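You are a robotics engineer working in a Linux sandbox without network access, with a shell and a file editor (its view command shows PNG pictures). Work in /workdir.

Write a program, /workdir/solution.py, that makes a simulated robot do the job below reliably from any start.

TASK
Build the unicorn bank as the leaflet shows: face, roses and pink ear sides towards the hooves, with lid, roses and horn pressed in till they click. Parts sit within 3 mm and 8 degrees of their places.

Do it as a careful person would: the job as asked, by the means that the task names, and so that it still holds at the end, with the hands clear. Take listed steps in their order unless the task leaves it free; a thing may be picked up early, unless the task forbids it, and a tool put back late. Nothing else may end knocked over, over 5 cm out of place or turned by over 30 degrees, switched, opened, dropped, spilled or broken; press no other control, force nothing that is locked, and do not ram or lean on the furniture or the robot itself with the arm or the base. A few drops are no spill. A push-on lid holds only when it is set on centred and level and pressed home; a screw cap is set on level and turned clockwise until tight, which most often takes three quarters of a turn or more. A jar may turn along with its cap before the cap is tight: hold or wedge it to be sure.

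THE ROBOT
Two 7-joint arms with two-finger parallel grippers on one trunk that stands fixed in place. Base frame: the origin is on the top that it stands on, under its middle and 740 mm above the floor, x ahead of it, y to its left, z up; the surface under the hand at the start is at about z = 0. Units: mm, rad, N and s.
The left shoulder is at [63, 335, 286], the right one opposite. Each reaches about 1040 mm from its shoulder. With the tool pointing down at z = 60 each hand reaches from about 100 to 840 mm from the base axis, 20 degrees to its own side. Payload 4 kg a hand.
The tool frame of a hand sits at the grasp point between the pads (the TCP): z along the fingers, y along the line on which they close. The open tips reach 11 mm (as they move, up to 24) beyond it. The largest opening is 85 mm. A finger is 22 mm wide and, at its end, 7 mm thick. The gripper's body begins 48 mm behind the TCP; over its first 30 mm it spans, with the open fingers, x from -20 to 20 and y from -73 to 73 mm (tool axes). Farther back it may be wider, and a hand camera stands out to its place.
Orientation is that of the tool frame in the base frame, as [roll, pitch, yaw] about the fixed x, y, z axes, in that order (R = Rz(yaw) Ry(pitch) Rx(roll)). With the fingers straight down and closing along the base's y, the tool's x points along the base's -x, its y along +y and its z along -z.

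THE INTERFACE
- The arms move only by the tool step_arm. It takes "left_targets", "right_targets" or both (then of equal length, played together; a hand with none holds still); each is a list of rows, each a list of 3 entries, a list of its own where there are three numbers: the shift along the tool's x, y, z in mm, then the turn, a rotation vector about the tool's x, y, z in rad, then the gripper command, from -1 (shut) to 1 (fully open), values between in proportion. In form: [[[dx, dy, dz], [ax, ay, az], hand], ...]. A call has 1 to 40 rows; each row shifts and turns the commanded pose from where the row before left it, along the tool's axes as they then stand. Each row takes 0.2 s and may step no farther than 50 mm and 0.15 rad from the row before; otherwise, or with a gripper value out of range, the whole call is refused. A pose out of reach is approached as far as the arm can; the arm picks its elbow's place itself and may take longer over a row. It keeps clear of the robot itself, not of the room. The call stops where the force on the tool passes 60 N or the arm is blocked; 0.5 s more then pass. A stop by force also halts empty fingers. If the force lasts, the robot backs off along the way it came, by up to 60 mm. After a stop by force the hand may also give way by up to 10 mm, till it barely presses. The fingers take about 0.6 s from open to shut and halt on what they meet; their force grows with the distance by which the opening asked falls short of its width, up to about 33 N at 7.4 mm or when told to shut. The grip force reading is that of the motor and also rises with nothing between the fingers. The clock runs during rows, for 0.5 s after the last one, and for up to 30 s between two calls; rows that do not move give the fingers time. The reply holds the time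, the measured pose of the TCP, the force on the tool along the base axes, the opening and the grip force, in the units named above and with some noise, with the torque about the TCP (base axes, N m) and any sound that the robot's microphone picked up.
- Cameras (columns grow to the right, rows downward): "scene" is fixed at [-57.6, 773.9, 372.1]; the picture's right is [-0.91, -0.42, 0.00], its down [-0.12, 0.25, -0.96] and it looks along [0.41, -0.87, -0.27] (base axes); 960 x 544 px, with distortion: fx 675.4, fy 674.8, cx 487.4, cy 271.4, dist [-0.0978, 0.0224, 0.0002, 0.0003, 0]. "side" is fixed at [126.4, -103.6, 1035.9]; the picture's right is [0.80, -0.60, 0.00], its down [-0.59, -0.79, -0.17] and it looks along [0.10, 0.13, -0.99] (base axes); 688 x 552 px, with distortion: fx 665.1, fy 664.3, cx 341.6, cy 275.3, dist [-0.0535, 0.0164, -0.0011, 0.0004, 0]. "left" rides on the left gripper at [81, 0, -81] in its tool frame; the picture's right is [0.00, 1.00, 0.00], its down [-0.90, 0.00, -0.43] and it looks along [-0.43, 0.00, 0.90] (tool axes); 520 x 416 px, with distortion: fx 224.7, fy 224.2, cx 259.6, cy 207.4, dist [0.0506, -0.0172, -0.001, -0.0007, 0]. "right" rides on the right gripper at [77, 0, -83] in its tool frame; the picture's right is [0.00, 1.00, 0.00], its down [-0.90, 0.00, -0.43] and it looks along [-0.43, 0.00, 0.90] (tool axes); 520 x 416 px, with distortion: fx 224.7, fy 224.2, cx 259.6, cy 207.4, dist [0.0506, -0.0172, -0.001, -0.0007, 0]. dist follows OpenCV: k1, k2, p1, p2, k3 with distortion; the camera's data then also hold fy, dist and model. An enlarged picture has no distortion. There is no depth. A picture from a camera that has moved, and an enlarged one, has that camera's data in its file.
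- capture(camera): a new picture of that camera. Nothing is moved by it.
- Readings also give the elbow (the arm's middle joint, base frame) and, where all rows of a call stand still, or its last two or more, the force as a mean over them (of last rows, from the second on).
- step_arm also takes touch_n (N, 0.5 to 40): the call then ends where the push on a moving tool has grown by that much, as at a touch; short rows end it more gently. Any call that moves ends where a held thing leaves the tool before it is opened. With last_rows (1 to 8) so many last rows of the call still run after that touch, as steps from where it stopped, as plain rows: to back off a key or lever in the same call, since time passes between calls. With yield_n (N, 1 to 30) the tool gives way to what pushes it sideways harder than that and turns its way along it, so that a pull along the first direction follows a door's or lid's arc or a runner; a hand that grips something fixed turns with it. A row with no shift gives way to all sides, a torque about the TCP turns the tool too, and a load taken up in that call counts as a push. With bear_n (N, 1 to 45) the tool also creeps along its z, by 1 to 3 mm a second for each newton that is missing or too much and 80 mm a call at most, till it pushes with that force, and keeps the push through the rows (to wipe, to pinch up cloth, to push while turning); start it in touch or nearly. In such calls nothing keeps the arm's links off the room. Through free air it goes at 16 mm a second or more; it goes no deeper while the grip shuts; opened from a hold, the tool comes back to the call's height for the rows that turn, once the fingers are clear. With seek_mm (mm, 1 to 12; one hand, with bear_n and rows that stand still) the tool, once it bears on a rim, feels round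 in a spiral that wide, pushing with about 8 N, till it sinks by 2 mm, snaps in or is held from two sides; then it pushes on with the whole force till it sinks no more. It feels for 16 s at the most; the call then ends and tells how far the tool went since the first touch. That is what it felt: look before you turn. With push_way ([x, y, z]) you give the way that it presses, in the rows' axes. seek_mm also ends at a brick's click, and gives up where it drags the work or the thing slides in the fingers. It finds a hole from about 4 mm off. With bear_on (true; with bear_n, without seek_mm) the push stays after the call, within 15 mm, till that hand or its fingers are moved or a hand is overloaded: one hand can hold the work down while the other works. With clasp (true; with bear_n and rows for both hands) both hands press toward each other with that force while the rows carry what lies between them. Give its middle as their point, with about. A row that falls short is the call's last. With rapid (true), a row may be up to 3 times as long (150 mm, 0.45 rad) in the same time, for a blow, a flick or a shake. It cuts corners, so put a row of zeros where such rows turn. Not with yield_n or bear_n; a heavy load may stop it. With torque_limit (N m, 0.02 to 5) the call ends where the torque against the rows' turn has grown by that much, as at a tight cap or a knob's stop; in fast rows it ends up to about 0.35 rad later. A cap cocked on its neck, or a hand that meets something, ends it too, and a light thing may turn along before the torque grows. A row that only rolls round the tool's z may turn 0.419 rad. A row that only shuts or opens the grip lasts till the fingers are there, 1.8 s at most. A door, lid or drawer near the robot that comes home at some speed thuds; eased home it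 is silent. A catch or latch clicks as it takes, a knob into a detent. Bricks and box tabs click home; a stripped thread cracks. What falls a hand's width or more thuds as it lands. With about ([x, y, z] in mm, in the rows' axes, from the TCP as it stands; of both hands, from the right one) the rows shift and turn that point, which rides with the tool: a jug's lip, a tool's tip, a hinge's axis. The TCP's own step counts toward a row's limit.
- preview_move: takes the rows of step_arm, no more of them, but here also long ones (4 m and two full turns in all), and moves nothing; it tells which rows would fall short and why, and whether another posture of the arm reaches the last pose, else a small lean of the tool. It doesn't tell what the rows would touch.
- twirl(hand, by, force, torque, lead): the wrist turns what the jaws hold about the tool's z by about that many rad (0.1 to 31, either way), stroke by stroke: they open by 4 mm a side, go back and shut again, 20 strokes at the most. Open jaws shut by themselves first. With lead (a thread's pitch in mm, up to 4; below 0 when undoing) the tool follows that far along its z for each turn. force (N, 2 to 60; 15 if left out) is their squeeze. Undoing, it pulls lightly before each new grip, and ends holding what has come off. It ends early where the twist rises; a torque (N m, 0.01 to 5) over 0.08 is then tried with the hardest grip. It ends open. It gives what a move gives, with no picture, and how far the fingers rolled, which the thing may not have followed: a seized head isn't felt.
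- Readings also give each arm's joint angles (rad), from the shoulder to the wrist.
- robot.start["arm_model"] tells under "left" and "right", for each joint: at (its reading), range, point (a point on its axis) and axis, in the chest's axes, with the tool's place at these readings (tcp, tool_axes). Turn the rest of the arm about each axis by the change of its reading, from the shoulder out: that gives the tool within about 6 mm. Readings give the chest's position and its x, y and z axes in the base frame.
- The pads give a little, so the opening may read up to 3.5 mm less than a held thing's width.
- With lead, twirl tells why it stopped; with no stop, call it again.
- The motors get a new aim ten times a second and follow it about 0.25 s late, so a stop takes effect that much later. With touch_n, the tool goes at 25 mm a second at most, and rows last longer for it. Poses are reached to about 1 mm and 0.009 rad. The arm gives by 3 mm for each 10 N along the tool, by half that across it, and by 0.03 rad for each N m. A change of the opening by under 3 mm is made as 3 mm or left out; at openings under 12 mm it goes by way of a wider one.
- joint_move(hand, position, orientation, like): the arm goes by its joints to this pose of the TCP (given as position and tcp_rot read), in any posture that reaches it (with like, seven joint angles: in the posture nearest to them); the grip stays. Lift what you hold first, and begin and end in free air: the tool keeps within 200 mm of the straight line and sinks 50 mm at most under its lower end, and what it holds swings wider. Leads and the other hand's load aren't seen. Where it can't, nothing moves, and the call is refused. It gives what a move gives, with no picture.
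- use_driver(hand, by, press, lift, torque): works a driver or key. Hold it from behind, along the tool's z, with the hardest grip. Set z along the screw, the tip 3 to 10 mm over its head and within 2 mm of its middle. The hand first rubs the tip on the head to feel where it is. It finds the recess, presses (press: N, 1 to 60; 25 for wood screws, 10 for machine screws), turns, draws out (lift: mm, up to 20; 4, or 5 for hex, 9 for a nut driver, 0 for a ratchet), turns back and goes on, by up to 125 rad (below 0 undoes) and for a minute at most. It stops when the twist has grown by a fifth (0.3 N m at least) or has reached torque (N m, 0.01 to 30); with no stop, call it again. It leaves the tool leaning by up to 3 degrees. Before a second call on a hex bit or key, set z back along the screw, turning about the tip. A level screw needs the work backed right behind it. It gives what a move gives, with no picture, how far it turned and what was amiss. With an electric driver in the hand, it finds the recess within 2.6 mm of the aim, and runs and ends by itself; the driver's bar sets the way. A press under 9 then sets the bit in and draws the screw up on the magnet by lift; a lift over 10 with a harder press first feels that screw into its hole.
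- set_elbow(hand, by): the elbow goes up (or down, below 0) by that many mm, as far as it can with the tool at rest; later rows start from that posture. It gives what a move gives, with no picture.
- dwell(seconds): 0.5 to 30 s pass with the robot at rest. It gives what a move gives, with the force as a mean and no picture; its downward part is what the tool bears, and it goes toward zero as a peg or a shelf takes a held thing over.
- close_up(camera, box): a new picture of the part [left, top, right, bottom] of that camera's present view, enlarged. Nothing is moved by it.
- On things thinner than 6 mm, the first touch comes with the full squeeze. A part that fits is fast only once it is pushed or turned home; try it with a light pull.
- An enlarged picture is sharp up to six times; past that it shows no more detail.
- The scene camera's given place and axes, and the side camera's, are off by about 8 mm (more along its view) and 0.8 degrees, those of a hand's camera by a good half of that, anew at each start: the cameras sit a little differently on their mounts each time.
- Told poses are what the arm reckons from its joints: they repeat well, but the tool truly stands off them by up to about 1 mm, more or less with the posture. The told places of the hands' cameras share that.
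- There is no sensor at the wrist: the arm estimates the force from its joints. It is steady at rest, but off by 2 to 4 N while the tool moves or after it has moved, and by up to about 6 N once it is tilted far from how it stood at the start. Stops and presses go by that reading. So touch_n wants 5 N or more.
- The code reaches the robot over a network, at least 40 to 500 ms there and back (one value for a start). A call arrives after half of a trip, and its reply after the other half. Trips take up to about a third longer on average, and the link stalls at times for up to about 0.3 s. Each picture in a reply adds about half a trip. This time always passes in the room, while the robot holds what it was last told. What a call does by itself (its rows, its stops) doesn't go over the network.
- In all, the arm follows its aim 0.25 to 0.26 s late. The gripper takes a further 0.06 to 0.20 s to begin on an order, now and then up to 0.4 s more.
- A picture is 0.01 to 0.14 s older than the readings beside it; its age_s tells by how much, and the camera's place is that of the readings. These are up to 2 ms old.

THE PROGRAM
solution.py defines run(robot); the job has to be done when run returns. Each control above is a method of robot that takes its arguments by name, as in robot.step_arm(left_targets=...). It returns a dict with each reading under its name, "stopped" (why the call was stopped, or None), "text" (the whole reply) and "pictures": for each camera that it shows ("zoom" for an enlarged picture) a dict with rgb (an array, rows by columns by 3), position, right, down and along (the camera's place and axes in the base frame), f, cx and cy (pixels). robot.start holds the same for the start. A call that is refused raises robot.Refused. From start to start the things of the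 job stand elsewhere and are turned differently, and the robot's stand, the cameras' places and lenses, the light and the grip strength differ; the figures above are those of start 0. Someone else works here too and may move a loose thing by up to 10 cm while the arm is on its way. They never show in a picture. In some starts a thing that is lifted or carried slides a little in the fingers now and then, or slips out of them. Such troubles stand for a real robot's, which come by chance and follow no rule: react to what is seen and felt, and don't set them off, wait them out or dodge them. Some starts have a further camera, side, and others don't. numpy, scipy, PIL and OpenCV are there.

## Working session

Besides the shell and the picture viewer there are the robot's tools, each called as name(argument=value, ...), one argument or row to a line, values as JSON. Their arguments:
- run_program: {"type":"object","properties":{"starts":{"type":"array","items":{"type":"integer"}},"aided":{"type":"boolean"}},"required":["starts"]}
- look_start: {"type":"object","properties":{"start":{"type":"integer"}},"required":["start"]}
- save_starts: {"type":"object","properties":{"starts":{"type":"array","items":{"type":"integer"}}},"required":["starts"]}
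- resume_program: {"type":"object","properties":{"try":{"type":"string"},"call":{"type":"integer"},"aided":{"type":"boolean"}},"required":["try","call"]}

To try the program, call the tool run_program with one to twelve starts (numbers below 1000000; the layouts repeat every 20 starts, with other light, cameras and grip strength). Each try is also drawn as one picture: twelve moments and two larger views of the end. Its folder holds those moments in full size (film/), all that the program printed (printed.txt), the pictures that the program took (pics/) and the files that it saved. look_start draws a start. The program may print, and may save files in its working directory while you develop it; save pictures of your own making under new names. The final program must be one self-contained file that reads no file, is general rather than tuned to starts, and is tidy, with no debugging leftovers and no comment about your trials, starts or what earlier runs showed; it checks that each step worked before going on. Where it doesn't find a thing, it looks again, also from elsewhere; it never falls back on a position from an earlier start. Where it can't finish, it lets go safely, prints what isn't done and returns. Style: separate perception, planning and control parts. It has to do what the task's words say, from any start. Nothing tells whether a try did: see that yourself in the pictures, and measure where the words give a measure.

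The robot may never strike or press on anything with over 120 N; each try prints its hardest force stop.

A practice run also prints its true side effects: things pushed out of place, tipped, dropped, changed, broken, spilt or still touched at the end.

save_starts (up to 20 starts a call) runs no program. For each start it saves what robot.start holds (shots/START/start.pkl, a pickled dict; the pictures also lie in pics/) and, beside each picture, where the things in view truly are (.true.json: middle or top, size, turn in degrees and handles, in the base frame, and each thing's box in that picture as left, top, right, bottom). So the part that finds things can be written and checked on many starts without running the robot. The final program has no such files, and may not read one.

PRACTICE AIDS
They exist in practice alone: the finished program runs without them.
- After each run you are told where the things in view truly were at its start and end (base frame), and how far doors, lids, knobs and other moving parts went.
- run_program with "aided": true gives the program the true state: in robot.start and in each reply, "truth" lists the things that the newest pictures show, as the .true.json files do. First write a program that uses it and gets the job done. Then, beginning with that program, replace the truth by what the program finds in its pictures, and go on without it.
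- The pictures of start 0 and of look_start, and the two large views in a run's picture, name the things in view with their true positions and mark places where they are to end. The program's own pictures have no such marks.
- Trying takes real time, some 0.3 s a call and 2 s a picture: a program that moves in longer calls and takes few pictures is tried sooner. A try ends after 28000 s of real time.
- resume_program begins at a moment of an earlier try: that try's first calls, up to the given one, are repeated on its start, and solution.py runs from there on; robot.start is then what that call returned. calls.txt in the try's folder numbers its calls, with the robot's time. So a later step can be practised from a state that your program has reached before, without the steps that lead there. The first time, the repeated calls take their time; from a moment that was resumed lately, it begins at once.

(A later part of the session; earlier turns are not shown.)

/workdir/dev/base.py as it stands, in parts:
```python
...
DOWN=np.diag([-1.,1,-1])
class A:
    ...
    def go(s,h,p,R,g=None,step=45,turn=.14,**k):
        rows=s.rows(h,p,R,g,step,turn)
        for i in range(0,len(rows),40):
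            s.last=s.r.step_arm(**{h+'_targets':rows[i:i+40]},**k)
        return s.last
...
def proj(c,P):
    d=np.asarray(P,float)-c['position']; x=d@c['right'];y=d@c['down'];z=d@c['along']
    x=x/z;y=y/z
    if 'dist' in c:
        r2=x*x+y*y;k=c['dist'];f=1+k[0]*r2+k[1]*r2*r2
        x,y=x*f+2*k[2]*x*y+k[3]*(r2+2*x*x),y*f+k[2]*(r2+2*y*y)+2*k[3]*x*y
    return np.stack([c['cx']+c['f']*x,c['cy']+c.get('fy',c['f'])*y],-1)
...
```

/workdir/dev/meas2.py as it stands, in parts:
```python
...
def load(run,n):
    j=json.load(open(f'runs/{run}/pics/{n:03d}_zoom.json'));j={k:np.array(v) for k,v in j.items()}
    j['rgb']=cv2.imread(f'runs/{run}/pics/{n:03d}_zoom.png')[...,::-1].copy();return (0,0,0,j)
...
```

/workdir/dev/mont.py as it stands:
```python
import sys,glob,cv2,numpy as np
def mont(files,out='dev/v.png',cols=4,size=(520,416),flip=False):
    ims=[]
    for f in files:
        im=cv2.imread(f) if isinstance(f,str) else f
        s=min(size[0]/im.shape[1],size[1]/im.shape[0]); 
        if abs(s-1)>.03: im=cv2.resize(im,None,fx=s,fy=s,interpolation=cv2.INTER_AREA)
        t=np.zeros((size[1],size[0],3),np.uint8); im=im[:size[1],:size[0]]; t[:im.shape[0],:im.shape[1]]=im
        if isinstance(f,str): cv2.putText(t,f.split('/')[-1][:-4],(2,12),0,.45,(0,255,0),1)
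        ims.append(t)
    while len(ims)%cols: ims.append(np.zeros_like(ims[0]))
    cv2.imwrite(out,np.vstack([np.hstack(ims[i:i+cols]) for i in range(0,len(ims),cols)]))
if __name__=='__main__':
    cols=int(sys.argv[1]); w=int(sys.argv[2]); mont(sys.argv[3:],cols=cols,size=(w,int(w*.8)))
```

```bash
cd /workdir; cat dev/base.py > solution.py; cat >> solution.py <<'E'
def run(robot):
    a=A(robot); log=[]
    def survey(h,y):
        a.go(h,[290,y,380],DOWN); a.last=robot.dwell(seconds=.5)
        for b in ([0,0,275,220],[245,0,520,220]):
            r=robot.close_up(camera=h,box=b); log.append((h,r['pictures']['zoom']))
    a.go('right',[300,-400,380],DOWN)
    survey('left',80); survey('left',350)
    a.go('left',[300,480,380],DOWN)
    survey('right',-40); survey('right',-280)
    pickle.dump(log,open('survey.pkl','wb'))
E
```

```text
(no output)
```

run_program(
  starts=[0,1,2,3,4,5,6,7,8,9],
)

```text
start 0: the program ran to its end; ended at 18 s after 18 calls; force stops 0; side effects: none; picture: runs/007_start0/film.png
truly, at the start (base frame, mm): bank cup middle [323.0, 1.0, 45.0], turned -65.0 degrees; face sleeve middle [390.0, 176.0, 52.0], turned -155.0 degrees; foam ear middle [340.0, -156.0, 35.0], turned -92.0 degrees; foam ear middle [338.0, -210.0, 35.0], turned -92.0 degrees; maned bank lid middle [257.0, 262.0, 28.0], turned -174.0 degrees; peg rose middle [450.0, -314.0, 10.0], turned -97.0 degrees; peg rose middle [414.0, -256.0, 10.0], turned -103.0 degrees; peg rose middle [172.0, -145.0, 10.0], turned -14.0 degrees; peg horn middle [334.0, -111.0, 17.0], turned 177.0 degrees; bank second parts board middle [298.0, -209.0, 11.0], turned -92.0 degrees; leaflet middle [607.0, 15.0, 133.0], turned -90.0 degrees; bank first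 parts board middle [347.0, 211.0, 5.0], turned -99.0 degrees
truly, at the end (base frame, mm): bank cup middle [323.0, 1.0, 45.0], turned -65.0 degrees; face sleeve middle [390.0, 176.0, 52.0], turned -155.0 degrees; foam ear middle [340.0, -156.0, 35.0], turned -92.0 degrees; foam ear middle [338.0, -210.0, 35.0], turned -92.0 degrees; maned bank lid middle [257.0, 262.0, 28.0], turned -174.0 degrees; peg rose middle [450.0, -314.0, 10.0], turned -97.0 degrees; peg rose middle [414.0, -256.0, 10.0], turned -103.0 degrees; peg rose middle [172.0, -145.0, 10.0], turned -14.0 degrees; peg horn middle [334.0, -111.0, 17.0], turned 177.0 degrees; bank second parts board middle [298.0, -209.0, 11.0], turned -92.0 degrees

start 1: the program ran to its end; ended at 21 s after 18 calls; force stops 0; side effects: none; picture: runs/007_start1/film.png
truly, at the start (base frame, mm): bank cup middle [320.0, -22.0, 45.0], turned -87.0 degrees; face sleeve middle [432.0, 310.0, 47.0], turned 62.0 degrees; foam ear middle [365.0, -200.0, 35.0], turned -90.0 degrees; foam ear middle [365.0, -255.0, 35.0], turned -90.0 degrees; maned bank lid middle [216.0, 209.0, 27.0], turned 157.0 degrees; peg rose middle [181.0, -289.0, 10.0], turned -20.0 degrees; peg rose middle [247.0, -298.0, 19.0], turned 14.0 degrees; peg rose middle [270.0, -136.0, 10.0], turned 5.0 degrees; peg horn middle [217.0, -248.0, 14.0], turned 178.0 degrees; leaflet middle [580.0, -84.0, 133.0], turned -100.0 degrees; bank second parts board middle [325.0, -255.0, 11.0], turned -90.0 degrees; bank first parts board middle [326.0, 194.0, 5.0], turned -86.0 degrees
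truly, at the end (base frame, mm): bank cup middle [320.0, -22.0, 45.0], turned -87.0 degrees; face sleeve middle [432.0, 310.0, 47.0], turned 62.0 degrees; foam ear middle [365.0, -200.0, 35.0], turned -90.0 degrees; foam ear middle [365.0, -255.0, 35.0], turned -90.0 degrees; maned bank lid middle [216.0, 209.0, 27.0], turned 157.0 degrees; peg rose middle [181.0, -289.0, 10.0], turned -20.0 degrees; peg rose middle [247.0, -298.0, 19.0], turned 14.0 degrees; peg rose middle [270.0, -136.0, 10.0], turned 5.0 degrees; peg horn middle [217.0, -248.0, 14.0], turned 178.0 degrees; bank second parts board middle [325.0, -255.0, 11.0], turned -90.0 degrees

start 2: the program ran to its end; ended at 19 s after 18 calls; force stops 0; side effects: none; picture: runs/007_start2/film.png
truly, at the start (base frame, mm): bank cup middle [275.0, 100.0, 45.0], turned -90.0 degrees; face sleeve middle [339.0, 427.0, 50.0], turned -177.0 degrees; foam ear middle [315.0, -50.0, 35.0], turned -90.0 degrees; foam ear middle [315.0, -105.0, 35.0], turned -90.0 degrees; maned bank lid middle [176.0, 253.0, 26.0], turned 105.0 degrees; peg rose middle [364.0, -194.0, 19.0], turned -74.0 degrees; peg rose middle [139.0, -20.0, 10.0], turned -142.0 degrees; peg rose middle [356.0, -243.0, 10.0], turned 10.0 degrees; peg horn middle [342.0, 10.0, 12.0], turned 50.0 degrees; leaflet middle [506.0, 79.0, 133.0], turned -88.0 degrees; bank second parts board middle [275.0, -105.0, 11.0], turned -90.0 degrees; bank first parts board middle [285.0, 328.0, 5.0], turned -88.0 degrees
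truly, at the end (base frame, mm): bank cup middle [275.0, 100.0, 45.0], turned -90.0 degrees; face sleeve middle [339.0, 427.0, 50.0], turned -177.0 degrees; foam ear middle [315.0, -50.0, 35.0], turned -90.0 degrees; foam ear middle [315.0, -105.0, 35.0], turned -90.0 degrees; maned bank lid middle [176.0, 253.0, 26.0], turned 105.0 degrees; peg rose middle [364.0, -194.0, 19.0], turned -74.0 degrees; peg rose middle [139.0, -20.0, 10.0], turned -142.0 degrees; peg rose middle [356.0, -243.0, 10.0], turned 10.0 degrees; peg horn middle [342.0, 10.0, 12.0], turned 50.0 degrees; bank first parts board middle [285.0, 328.0, 5.0], turned -88.0 degrees; bank second parts board middle [275.0, -105.0, 11.0], turned -90.0 degrees

start 3: the program ran to its end; ended at 24 s after 18 calls; force stops 0; side effects: none; picture: runs/007_start3/film.png
truly, at the start (base frame, mm): bank cup middle [334.0, 164.0, 45.0], turned -103.0 degrees; face sleeve middle [409.0, 302.0, 49.0], turned 168.0 degrees; foam ear middle [367.0, 5.0, 35.0], turned -92.0 degrees; foam ear middle [365.0, -50.0, 35.0], turned -92.0 degrees; maned bank lid middle [413.0, 462.0, 28.0], turned 43.0 degrees; peg rose middle [229.0, -69.0, 19.0], turned 6.0 degrees; peg rose middle [449.0, 200.0, 10.0], turned 58.0 degrees; peg rose middle [260.0, -130.0, 19.0], turned 68.0 degrees; peg horn middle [421.0, -53.0, 17.0], turned -87.0 degrees; bank second parts board middle [325.0, -48.0, 11.0], turned -92.0 degrees; bank first parts board middle [330.0, 390.0, 5.0], turned -95.0 degrees; leaflet middle [618.0, 178.0, 133.0], turned -89.0 degrees
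truly, at the end (base frame, mm): bank cup middle [334.0, 164.0, 45.0], turned -103.0 degrees; face sleeve middle [409.0, 302.0, 49.0], turned 168.0 degrees; foam ear middle [367.0, 5.0, 35.0], turned -92.0 degrees; foam ear middle [365.0, -50.0, 35.0], turned -92.0 degrees; maned bank lid middle [413.0, 462.0, 28.0], turned 43.0 degrees; peg rose middle [229.0, -69.0, 19.0], turned 6.0 degrees; peg rose middle [449.0, 200.0, 10.0], turned 58.0 degrees; peg rose middle [260.0, -130.0, 19.0], turned 68.0 degrees; peg horn middle [421.0, -53.0, 17.0], turned -87.0 degrees; bank first parts board middle [330.0, 390.0, 5.0], turned -95.0 degrees; bank second parts board middle [325.0, -48.0, 11.0], turned -92.0 degrees

start 4: the program ran to its end; ended at 19 s after 18 calls; force stops 0; side effects: none; picture: runs/007_start4/film.png
truly, at the start (base frame, mm): bank cup middle [290.0, 7.0, 45.0], turned -81.0 degrees; face sleeve middle [377.0, 382.0, 47.0], turned 118.0 degrees; foam ear middle [332.0, -163.0, 35.0], turned -93.0 degrees; foam ear middle [329.0, -218.0, 35.0], turned -93.0 degrees; maned bank lid middle [259.0, 157.0, 28.0], turned 71.0 degrees; peg rose middle [451.0, -172.0, 10.0], turned 94.0 degrees; peg rose middle [402.0, 138.0, 14.0], turned -1.0 degrees; peg rose middle [408.0, -135.0, 10.0], turned 169.0 degrees; peg horn middle [255.0, -329.0, 12.0], turned -45.0 degrees; leaflet middle [599.0, -34.0, 133.0], turned -96.0 degrees; bank first parts board middle [328.0, 240.0, 5.0], turned -67.0 degrees; bank second parts board middle [289.0, -216.0, 11.0], turned -93.0 degrees
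truly, at the end (base frame, mm): bank cup middle [290.0, 7.0, 45.0], turned -81.0 degrees; face sleeve middle [377.0, 382.0, 47.0], turned 118.0 degrees; foam ear middle [332.0, -163.0, 35.0], turned -93.0 degrees; foam ear middle [329.0, -218.0, 35.0], turned -93.0 degrees; maned bank lid middle [259.0, 157.0, 28.0], turned 71.0 degrees; peg rose middle [451.0, -172.0, 10.0], turned 94.0 degrees; peg rose middle [402.0, 138.0, 14.0], turned -1.0 degrees; peg rose middle [408.0, -135.0, 10.0], turned 169.0 degrees; peg horn middle [255.0, -329.0, 12.0], turned -45.0 degrees; bank second parts board middle [289.0, -216.0, 11.0], turned -93.0 degrees; bank first parts board middle [328.0, 240.0, 5.0], turned -67.0 degrees

start 5: the program ran to its end; ended at 19 s after 18 calls; force stops 0; side effects: none; picture: runs/007_start5/film.png
truly, at the start (base frame, mm): bank cup middle [263.0, -57.0, 45.0], turned -83.0 degrees; face sleeve middle [284.0, 222.0, 52.0], turned -93.0 degrees; foam ear middle [302.0, -203.0, 35.0], turned -95.0 degrees; foam ear middle [297.0, -257.0, 35.0], turned -95.0 degrees; maned bank lid middle [124.0, 122.0, 26.0], turned -134.0 degrees; peg rose middle [397.0, -288.0, 10.0], turned -173.0 degrees; peg rose middle [363.0, -107.0, 10.0], turned 162.0 degrees; peg rose middle [373.0, -223.0, 11.0], turned -92.0 degrees; peg horn middle [131.0, -96.0, 8.0], turned 78.0 degrees; leaflet middle [512.0, -29.0, 133.0], turned -89.0 degrees; bank first parts board middle [238.0, 182.0, 5.0], turned -93.0 degrees; bank second parts board middle [257.0, -254.0, 11.0], turned -95.0 degrees
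truly, at the end (base frame, mm): bank cup middle [263.0, -57.0, 45.0], turned -83.0 degrees; face sleeve middle [284.0, 222.0, 52.0], turned -93.0 degrees; foam ear middle [302.0, -203.0, 35.0], turned -95.0 degrees; foam ear middle [297.0, -257.0, 35.0], turned -95.0 degrees; maned bank lid middle [124.0, 122.0, 26.0], turned -134.0 degrees; peg rose middle [397.0, -288.0, 10.0], turned -173.0 degrees; peg rose middle [363.0, -107.0, 10.0], turned 162.0 degrees; peg rose middle [373.0, -223.0, 11.0], turned -92.0 degrees; peg horn middle [131.0, -96.0, 8.0], turned 78.0 degrees; bank second parts board middle [257.0, -254.0, 11.0], turned -95.0 degrees; leaflet middle [512.0, -29.0, 133.0], turned -89.0 degrees

start 6: the program ran to its end; ended at 19 s after 18 calls; force stops 0; side effects: none; picture: runs/007_start6/film.png
truly, at the start (base frame, mm): bank cup middle [248.0, 20.0, 45.0], turned -93.0 degrees; face sleeve middle [351.0, 333.0, 48.0], turned 177.0 degrees; foam ear middle [275.0, -122.0, 35.0], turned -87.0 degrees; foam ear middle [278.0, -177.0, 35.0], turned -87.0 degrees; maned bank lid middle [207.0, 251.0, 28.0], turned 6.0 degrees; peg rose middle [220.0, 131.0, 19.0], turned -7.0 degrees; peg rose middle [144.0, -67.0, 10.0], turned 7.0 degrees; peg rose middle [142.0, -116.0, 19.0], turned -177.0 degrees; peg horn middle [404.0, -93.0, 8.0], turned -116.0 degrees; leaflet middle [542.0, -25.0, 133.0], turned -88.0 degrees; bank first parts board middle [287.0, 206.0, 5.0], turned -95.0 degrees; bank second parts board middle [238.0, -179.0, 11.0], turned -87.0 degrees
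truly, at the end (base frame, mm): bank cup middle [248.0, 20.0, 45.0], turned -93.0 degrees; face sleeve middle [351.0, 333.0, 48.0], turned 177.0 degrees; foam ear middle [275.0, -122.0, 35.0], turned -87.0 degrees; foam ear middle [278.0, -177.0, 35.0], turned -87.0 degrees; maned bank lid middle [207.0, 251.0, 28.0], turned 6.0 degrees; peg rose middle [220.0, 131.0, 19.0], turned -7.0 degrees; peg rose middle [144.0, -67.0, 10.0], turned 7.0 degrees; peg rose middle [142.0, -116.0, 19.0], turned -177.0 degrees; peg horn middle [404.0, -93.0, 8.0], turned -116.0 degrees; bank second parts board middle [238.0, -179.0, 11.0], turned -87.0 degrees

start 7: the program ran to its end; ended at 26 s after 18 calls; force stops 0; side effects: none; picture: runs/007_start7/film.png
truly, at the start (base frame, mm): bank cup middle [325.0, -50.0, 45.0], turned -90.0 degrees; face sleeve middle [265.0, 261.0, 52.0], turned -86.0 degrees; foam ear middle [334.0, -170.0, 35.0], turned -84.0 degrees; foam ear middle [339.0, -224.0, 35.0], turned -84.0 degrees; maned bank lid middle [148.0, 97.0, 19.0], turned -168.0 degrees; peg rose middle [388.0, 162.0, 19.0], turned 31.0 degrees; peg rose middle [425.0, 6.0, 10.0], turned -123.0 degrees; peg rose middle [392.0, -315.0, 19.0], turned 108.0 degrees; peg horn middle [239.0, -352.0, 12.0], turned -46.0 degrees; leaflet middle [588.0, -61.0, 133.0], turned -97.0 degrees; bank first parts board middle [307.0, 175.0, 5.0], turned -77.0 degrees; bank second parts board middle [300.0, -228.0, 11.0], turned -84.0 degrees
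truly, at the end (base frame, mm): bank cup middle [325.0, -50.0, 45.0], turned -90.0 degrees; face sleeve middle [265.0, 261.0, 52.0], turned -86.0 degrees; foam ear middle [334.0, -170.0, 35.0], turned -84.0 degrees; foam ear middle [339.0, -224.0, 35.0], turned -84.0 degrees; maned bank lid middle [148.0, 97.0, 19.0], turned -168.0 degrees; peg rose middle [388.0, 162.0, 19.0], turned 31.0 degrees; peg rose middle [425.0, 6.0, 10.0], turned -123.0 degrees; peg rose middle [392.0, -315.0, 19.0], turned 108.0 degrees; peg horn middle [239.0, -352.0, 12.0], turned -46.0 degrees; bank second parts board middle [300.0, -228.0, 11.0], turned -84.0 degrees

start 8: the program ran to its end; ended at 21 s after 18 calls; force stops 0; side effects: none; picture: runs/007_start8/film.png
truly, at the start (base frame, mm): bank cup middle [311.0, 158.0, 45.0], turned -112.0 degrees; face sleeve middle [326.0, 525.0, 48.0], turned 157.0 degrees; foam ear middle [365.0, 0.0, 35.0], turned -90.0 degrees; foam ear middle [365.0, -55.0, 35.0], turned -90.0 degrees; maned bank lid middle [235.0, 337.0, 28.0], turned -118.0 degrees; peg rose middle [451.0, -37.0, 10.0], turned 65.0 degrees; peg rose middle [195.0, 53.0, 10.0], turned -178.0 degrees; peg rose middle [455.0, 52.0, 10.0], turned -121.0 degrees; peg horn middle [500.0, -63.0, 8.0], turned -94.0 degrees; bank first parts board middle [313.0, 392.0, 5.0], turned -65.0 degrees; bank second parts board middle [325.0, -55.0, 11.0], turned -90.0 degrees; leaflet middle [608.0, 177.0, 133.0], turned -89.0 degrees
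truly, at the end (base frame, mm): bank cup middle [311.0, 158.0, 45.0], turned -112.0 degrees; face sleeve middle [326.0, 525.0, 48.0], turned 157.0 degrees; foam ear middle [365.0, 0.0, 35.0], turned -90.0 degrees; foam ear middle [365.0, -55.0, 35.0], turned -90.0 degrees; maned bank lid middle [235.0, 337.0, 28.0], turned -118.0 degrees; peg rose middle [451.0, -37.0, 10.0], turned 65.0 degrees; peg rose middle [195.0, 53.0, 10.0], turned -178.0 degrees; peg rose middle [455.0, 52.0, 10.0], turned -121.0 degrees; peg horn middle [500.0, -63.0, 8.0], turned -94.0 degrees; bank first parts board middle [313.0, 392.0, 5.0], turned -65.0 degrees; bank second parts board middle [325.0, -55.0, 11.0], turned -90.0 degrees

start 9: the program ran to its end; ended at 19 s after 18 calls; force stops 0; side effects: none; picture: runs/007_start9/film.png
truly, at the start (base frame, mm): bank cup middle [356.0, 21.0, 45.0], turned -91.0 degrees; face sleeve middle [444.0, 366.0, 48.0], turned -46.0 degrees; foam ear middle [338.0, -111.0, 35.0], turned -85.0 degrees; foam ear middle [343.0, -166.0, 35.0], turned -85.0 degrees; maned bank lid middle [372.0, 200.0, 28.0], turned -56.0 degrees; peg rose middle [460.0, -136.0, 10.0], turned -85.0 degrees; peg rose middle [187.0, -151.0, 10.0], turned 16.0 degrees; peg rose middle [197.0, -271.0, 10.0], turned -6.0 degrees; peg horn middle [155.0, -78.0, 8.0], turned -153.0 degrees; leaflet middle [614.0, 21.0, 133.0], turned -93.0 degrees; bank second parts board middle [303.0, -169.0, 11.0], turned -85.0 degrees; bank first parts board middle [322.0, 277.0, 5.0], turned -117.0 degrees
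truly, at the end (base frame, mm): bank cup middle [356.0, 21.0, 45.0], turned -91.0 degrees; face sleeve middle [444.0, 366.0, 48.0], turned -46.0 degrees; foam ear middle [338.0, -111.0, 35.0], turned -85.0 degrees; foam ear middle [343.0, -166.0, 35.0], turned -85.0 degrees; maned bank lid middle [372.0, 200.0, 28.0], turned -56.0 degrees; peg rose middle [460.0, -136.0, 10.0], turned -85.0 degrees; peg rose middle [187.0, -151.0, 10.0], turned 16.0 degrees; peg rose middle [197.0, -271.0, 10.0], turned -6.0 degrees; peg horn middle [155.0, -78.0, 8.0], turned -153.0 degrees; bank second parts board middle [303.0, -169.0, 11.0], turned -85.0 degrees; bank first parts board middle [322.0, 277.0, 5.0], turned -117.0 degrees
```

```bash
cd /workdir; cat > dev/ortho.py <<'E'
from base import *
from mont import mont
ims=[]
for s in (0,5,3,6):
    L=pickle.load(open(f'runs/007_start{s}/survey.pkl','rb'))
    x,y=np.meshgrid(np.arange(760,0,-2.),np.arange(900,-900,-2.),indexing='ij');P=np.stack([x,y,0*x],-1)
    best=np.full(x.shape,1e9);out=np.zeros(x.shape+(3,),np.uint8)
    for h,c in L:
        m=proj(c,P).astype(np.float32);ok=(m[...,0]>0)&(m[...,0]<519)&(m[...,1]>0)&(m[...,1]<415)
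        d=np.abs(y-c['position'][1]);u=ok&(d<best);best[u]=d[u]
        out[u]=cv2.remap(c['rgb'],m[...,0],m[...,1],1)[u][:,::-1]
    ims.append(out)
cv2.imwrite('dev/v.png',np.vstack([np.hstack(ims[:2]),np.hstack(ims[2:])]))
E
python3 dev/ortho.py
```

```text
(no output)
```

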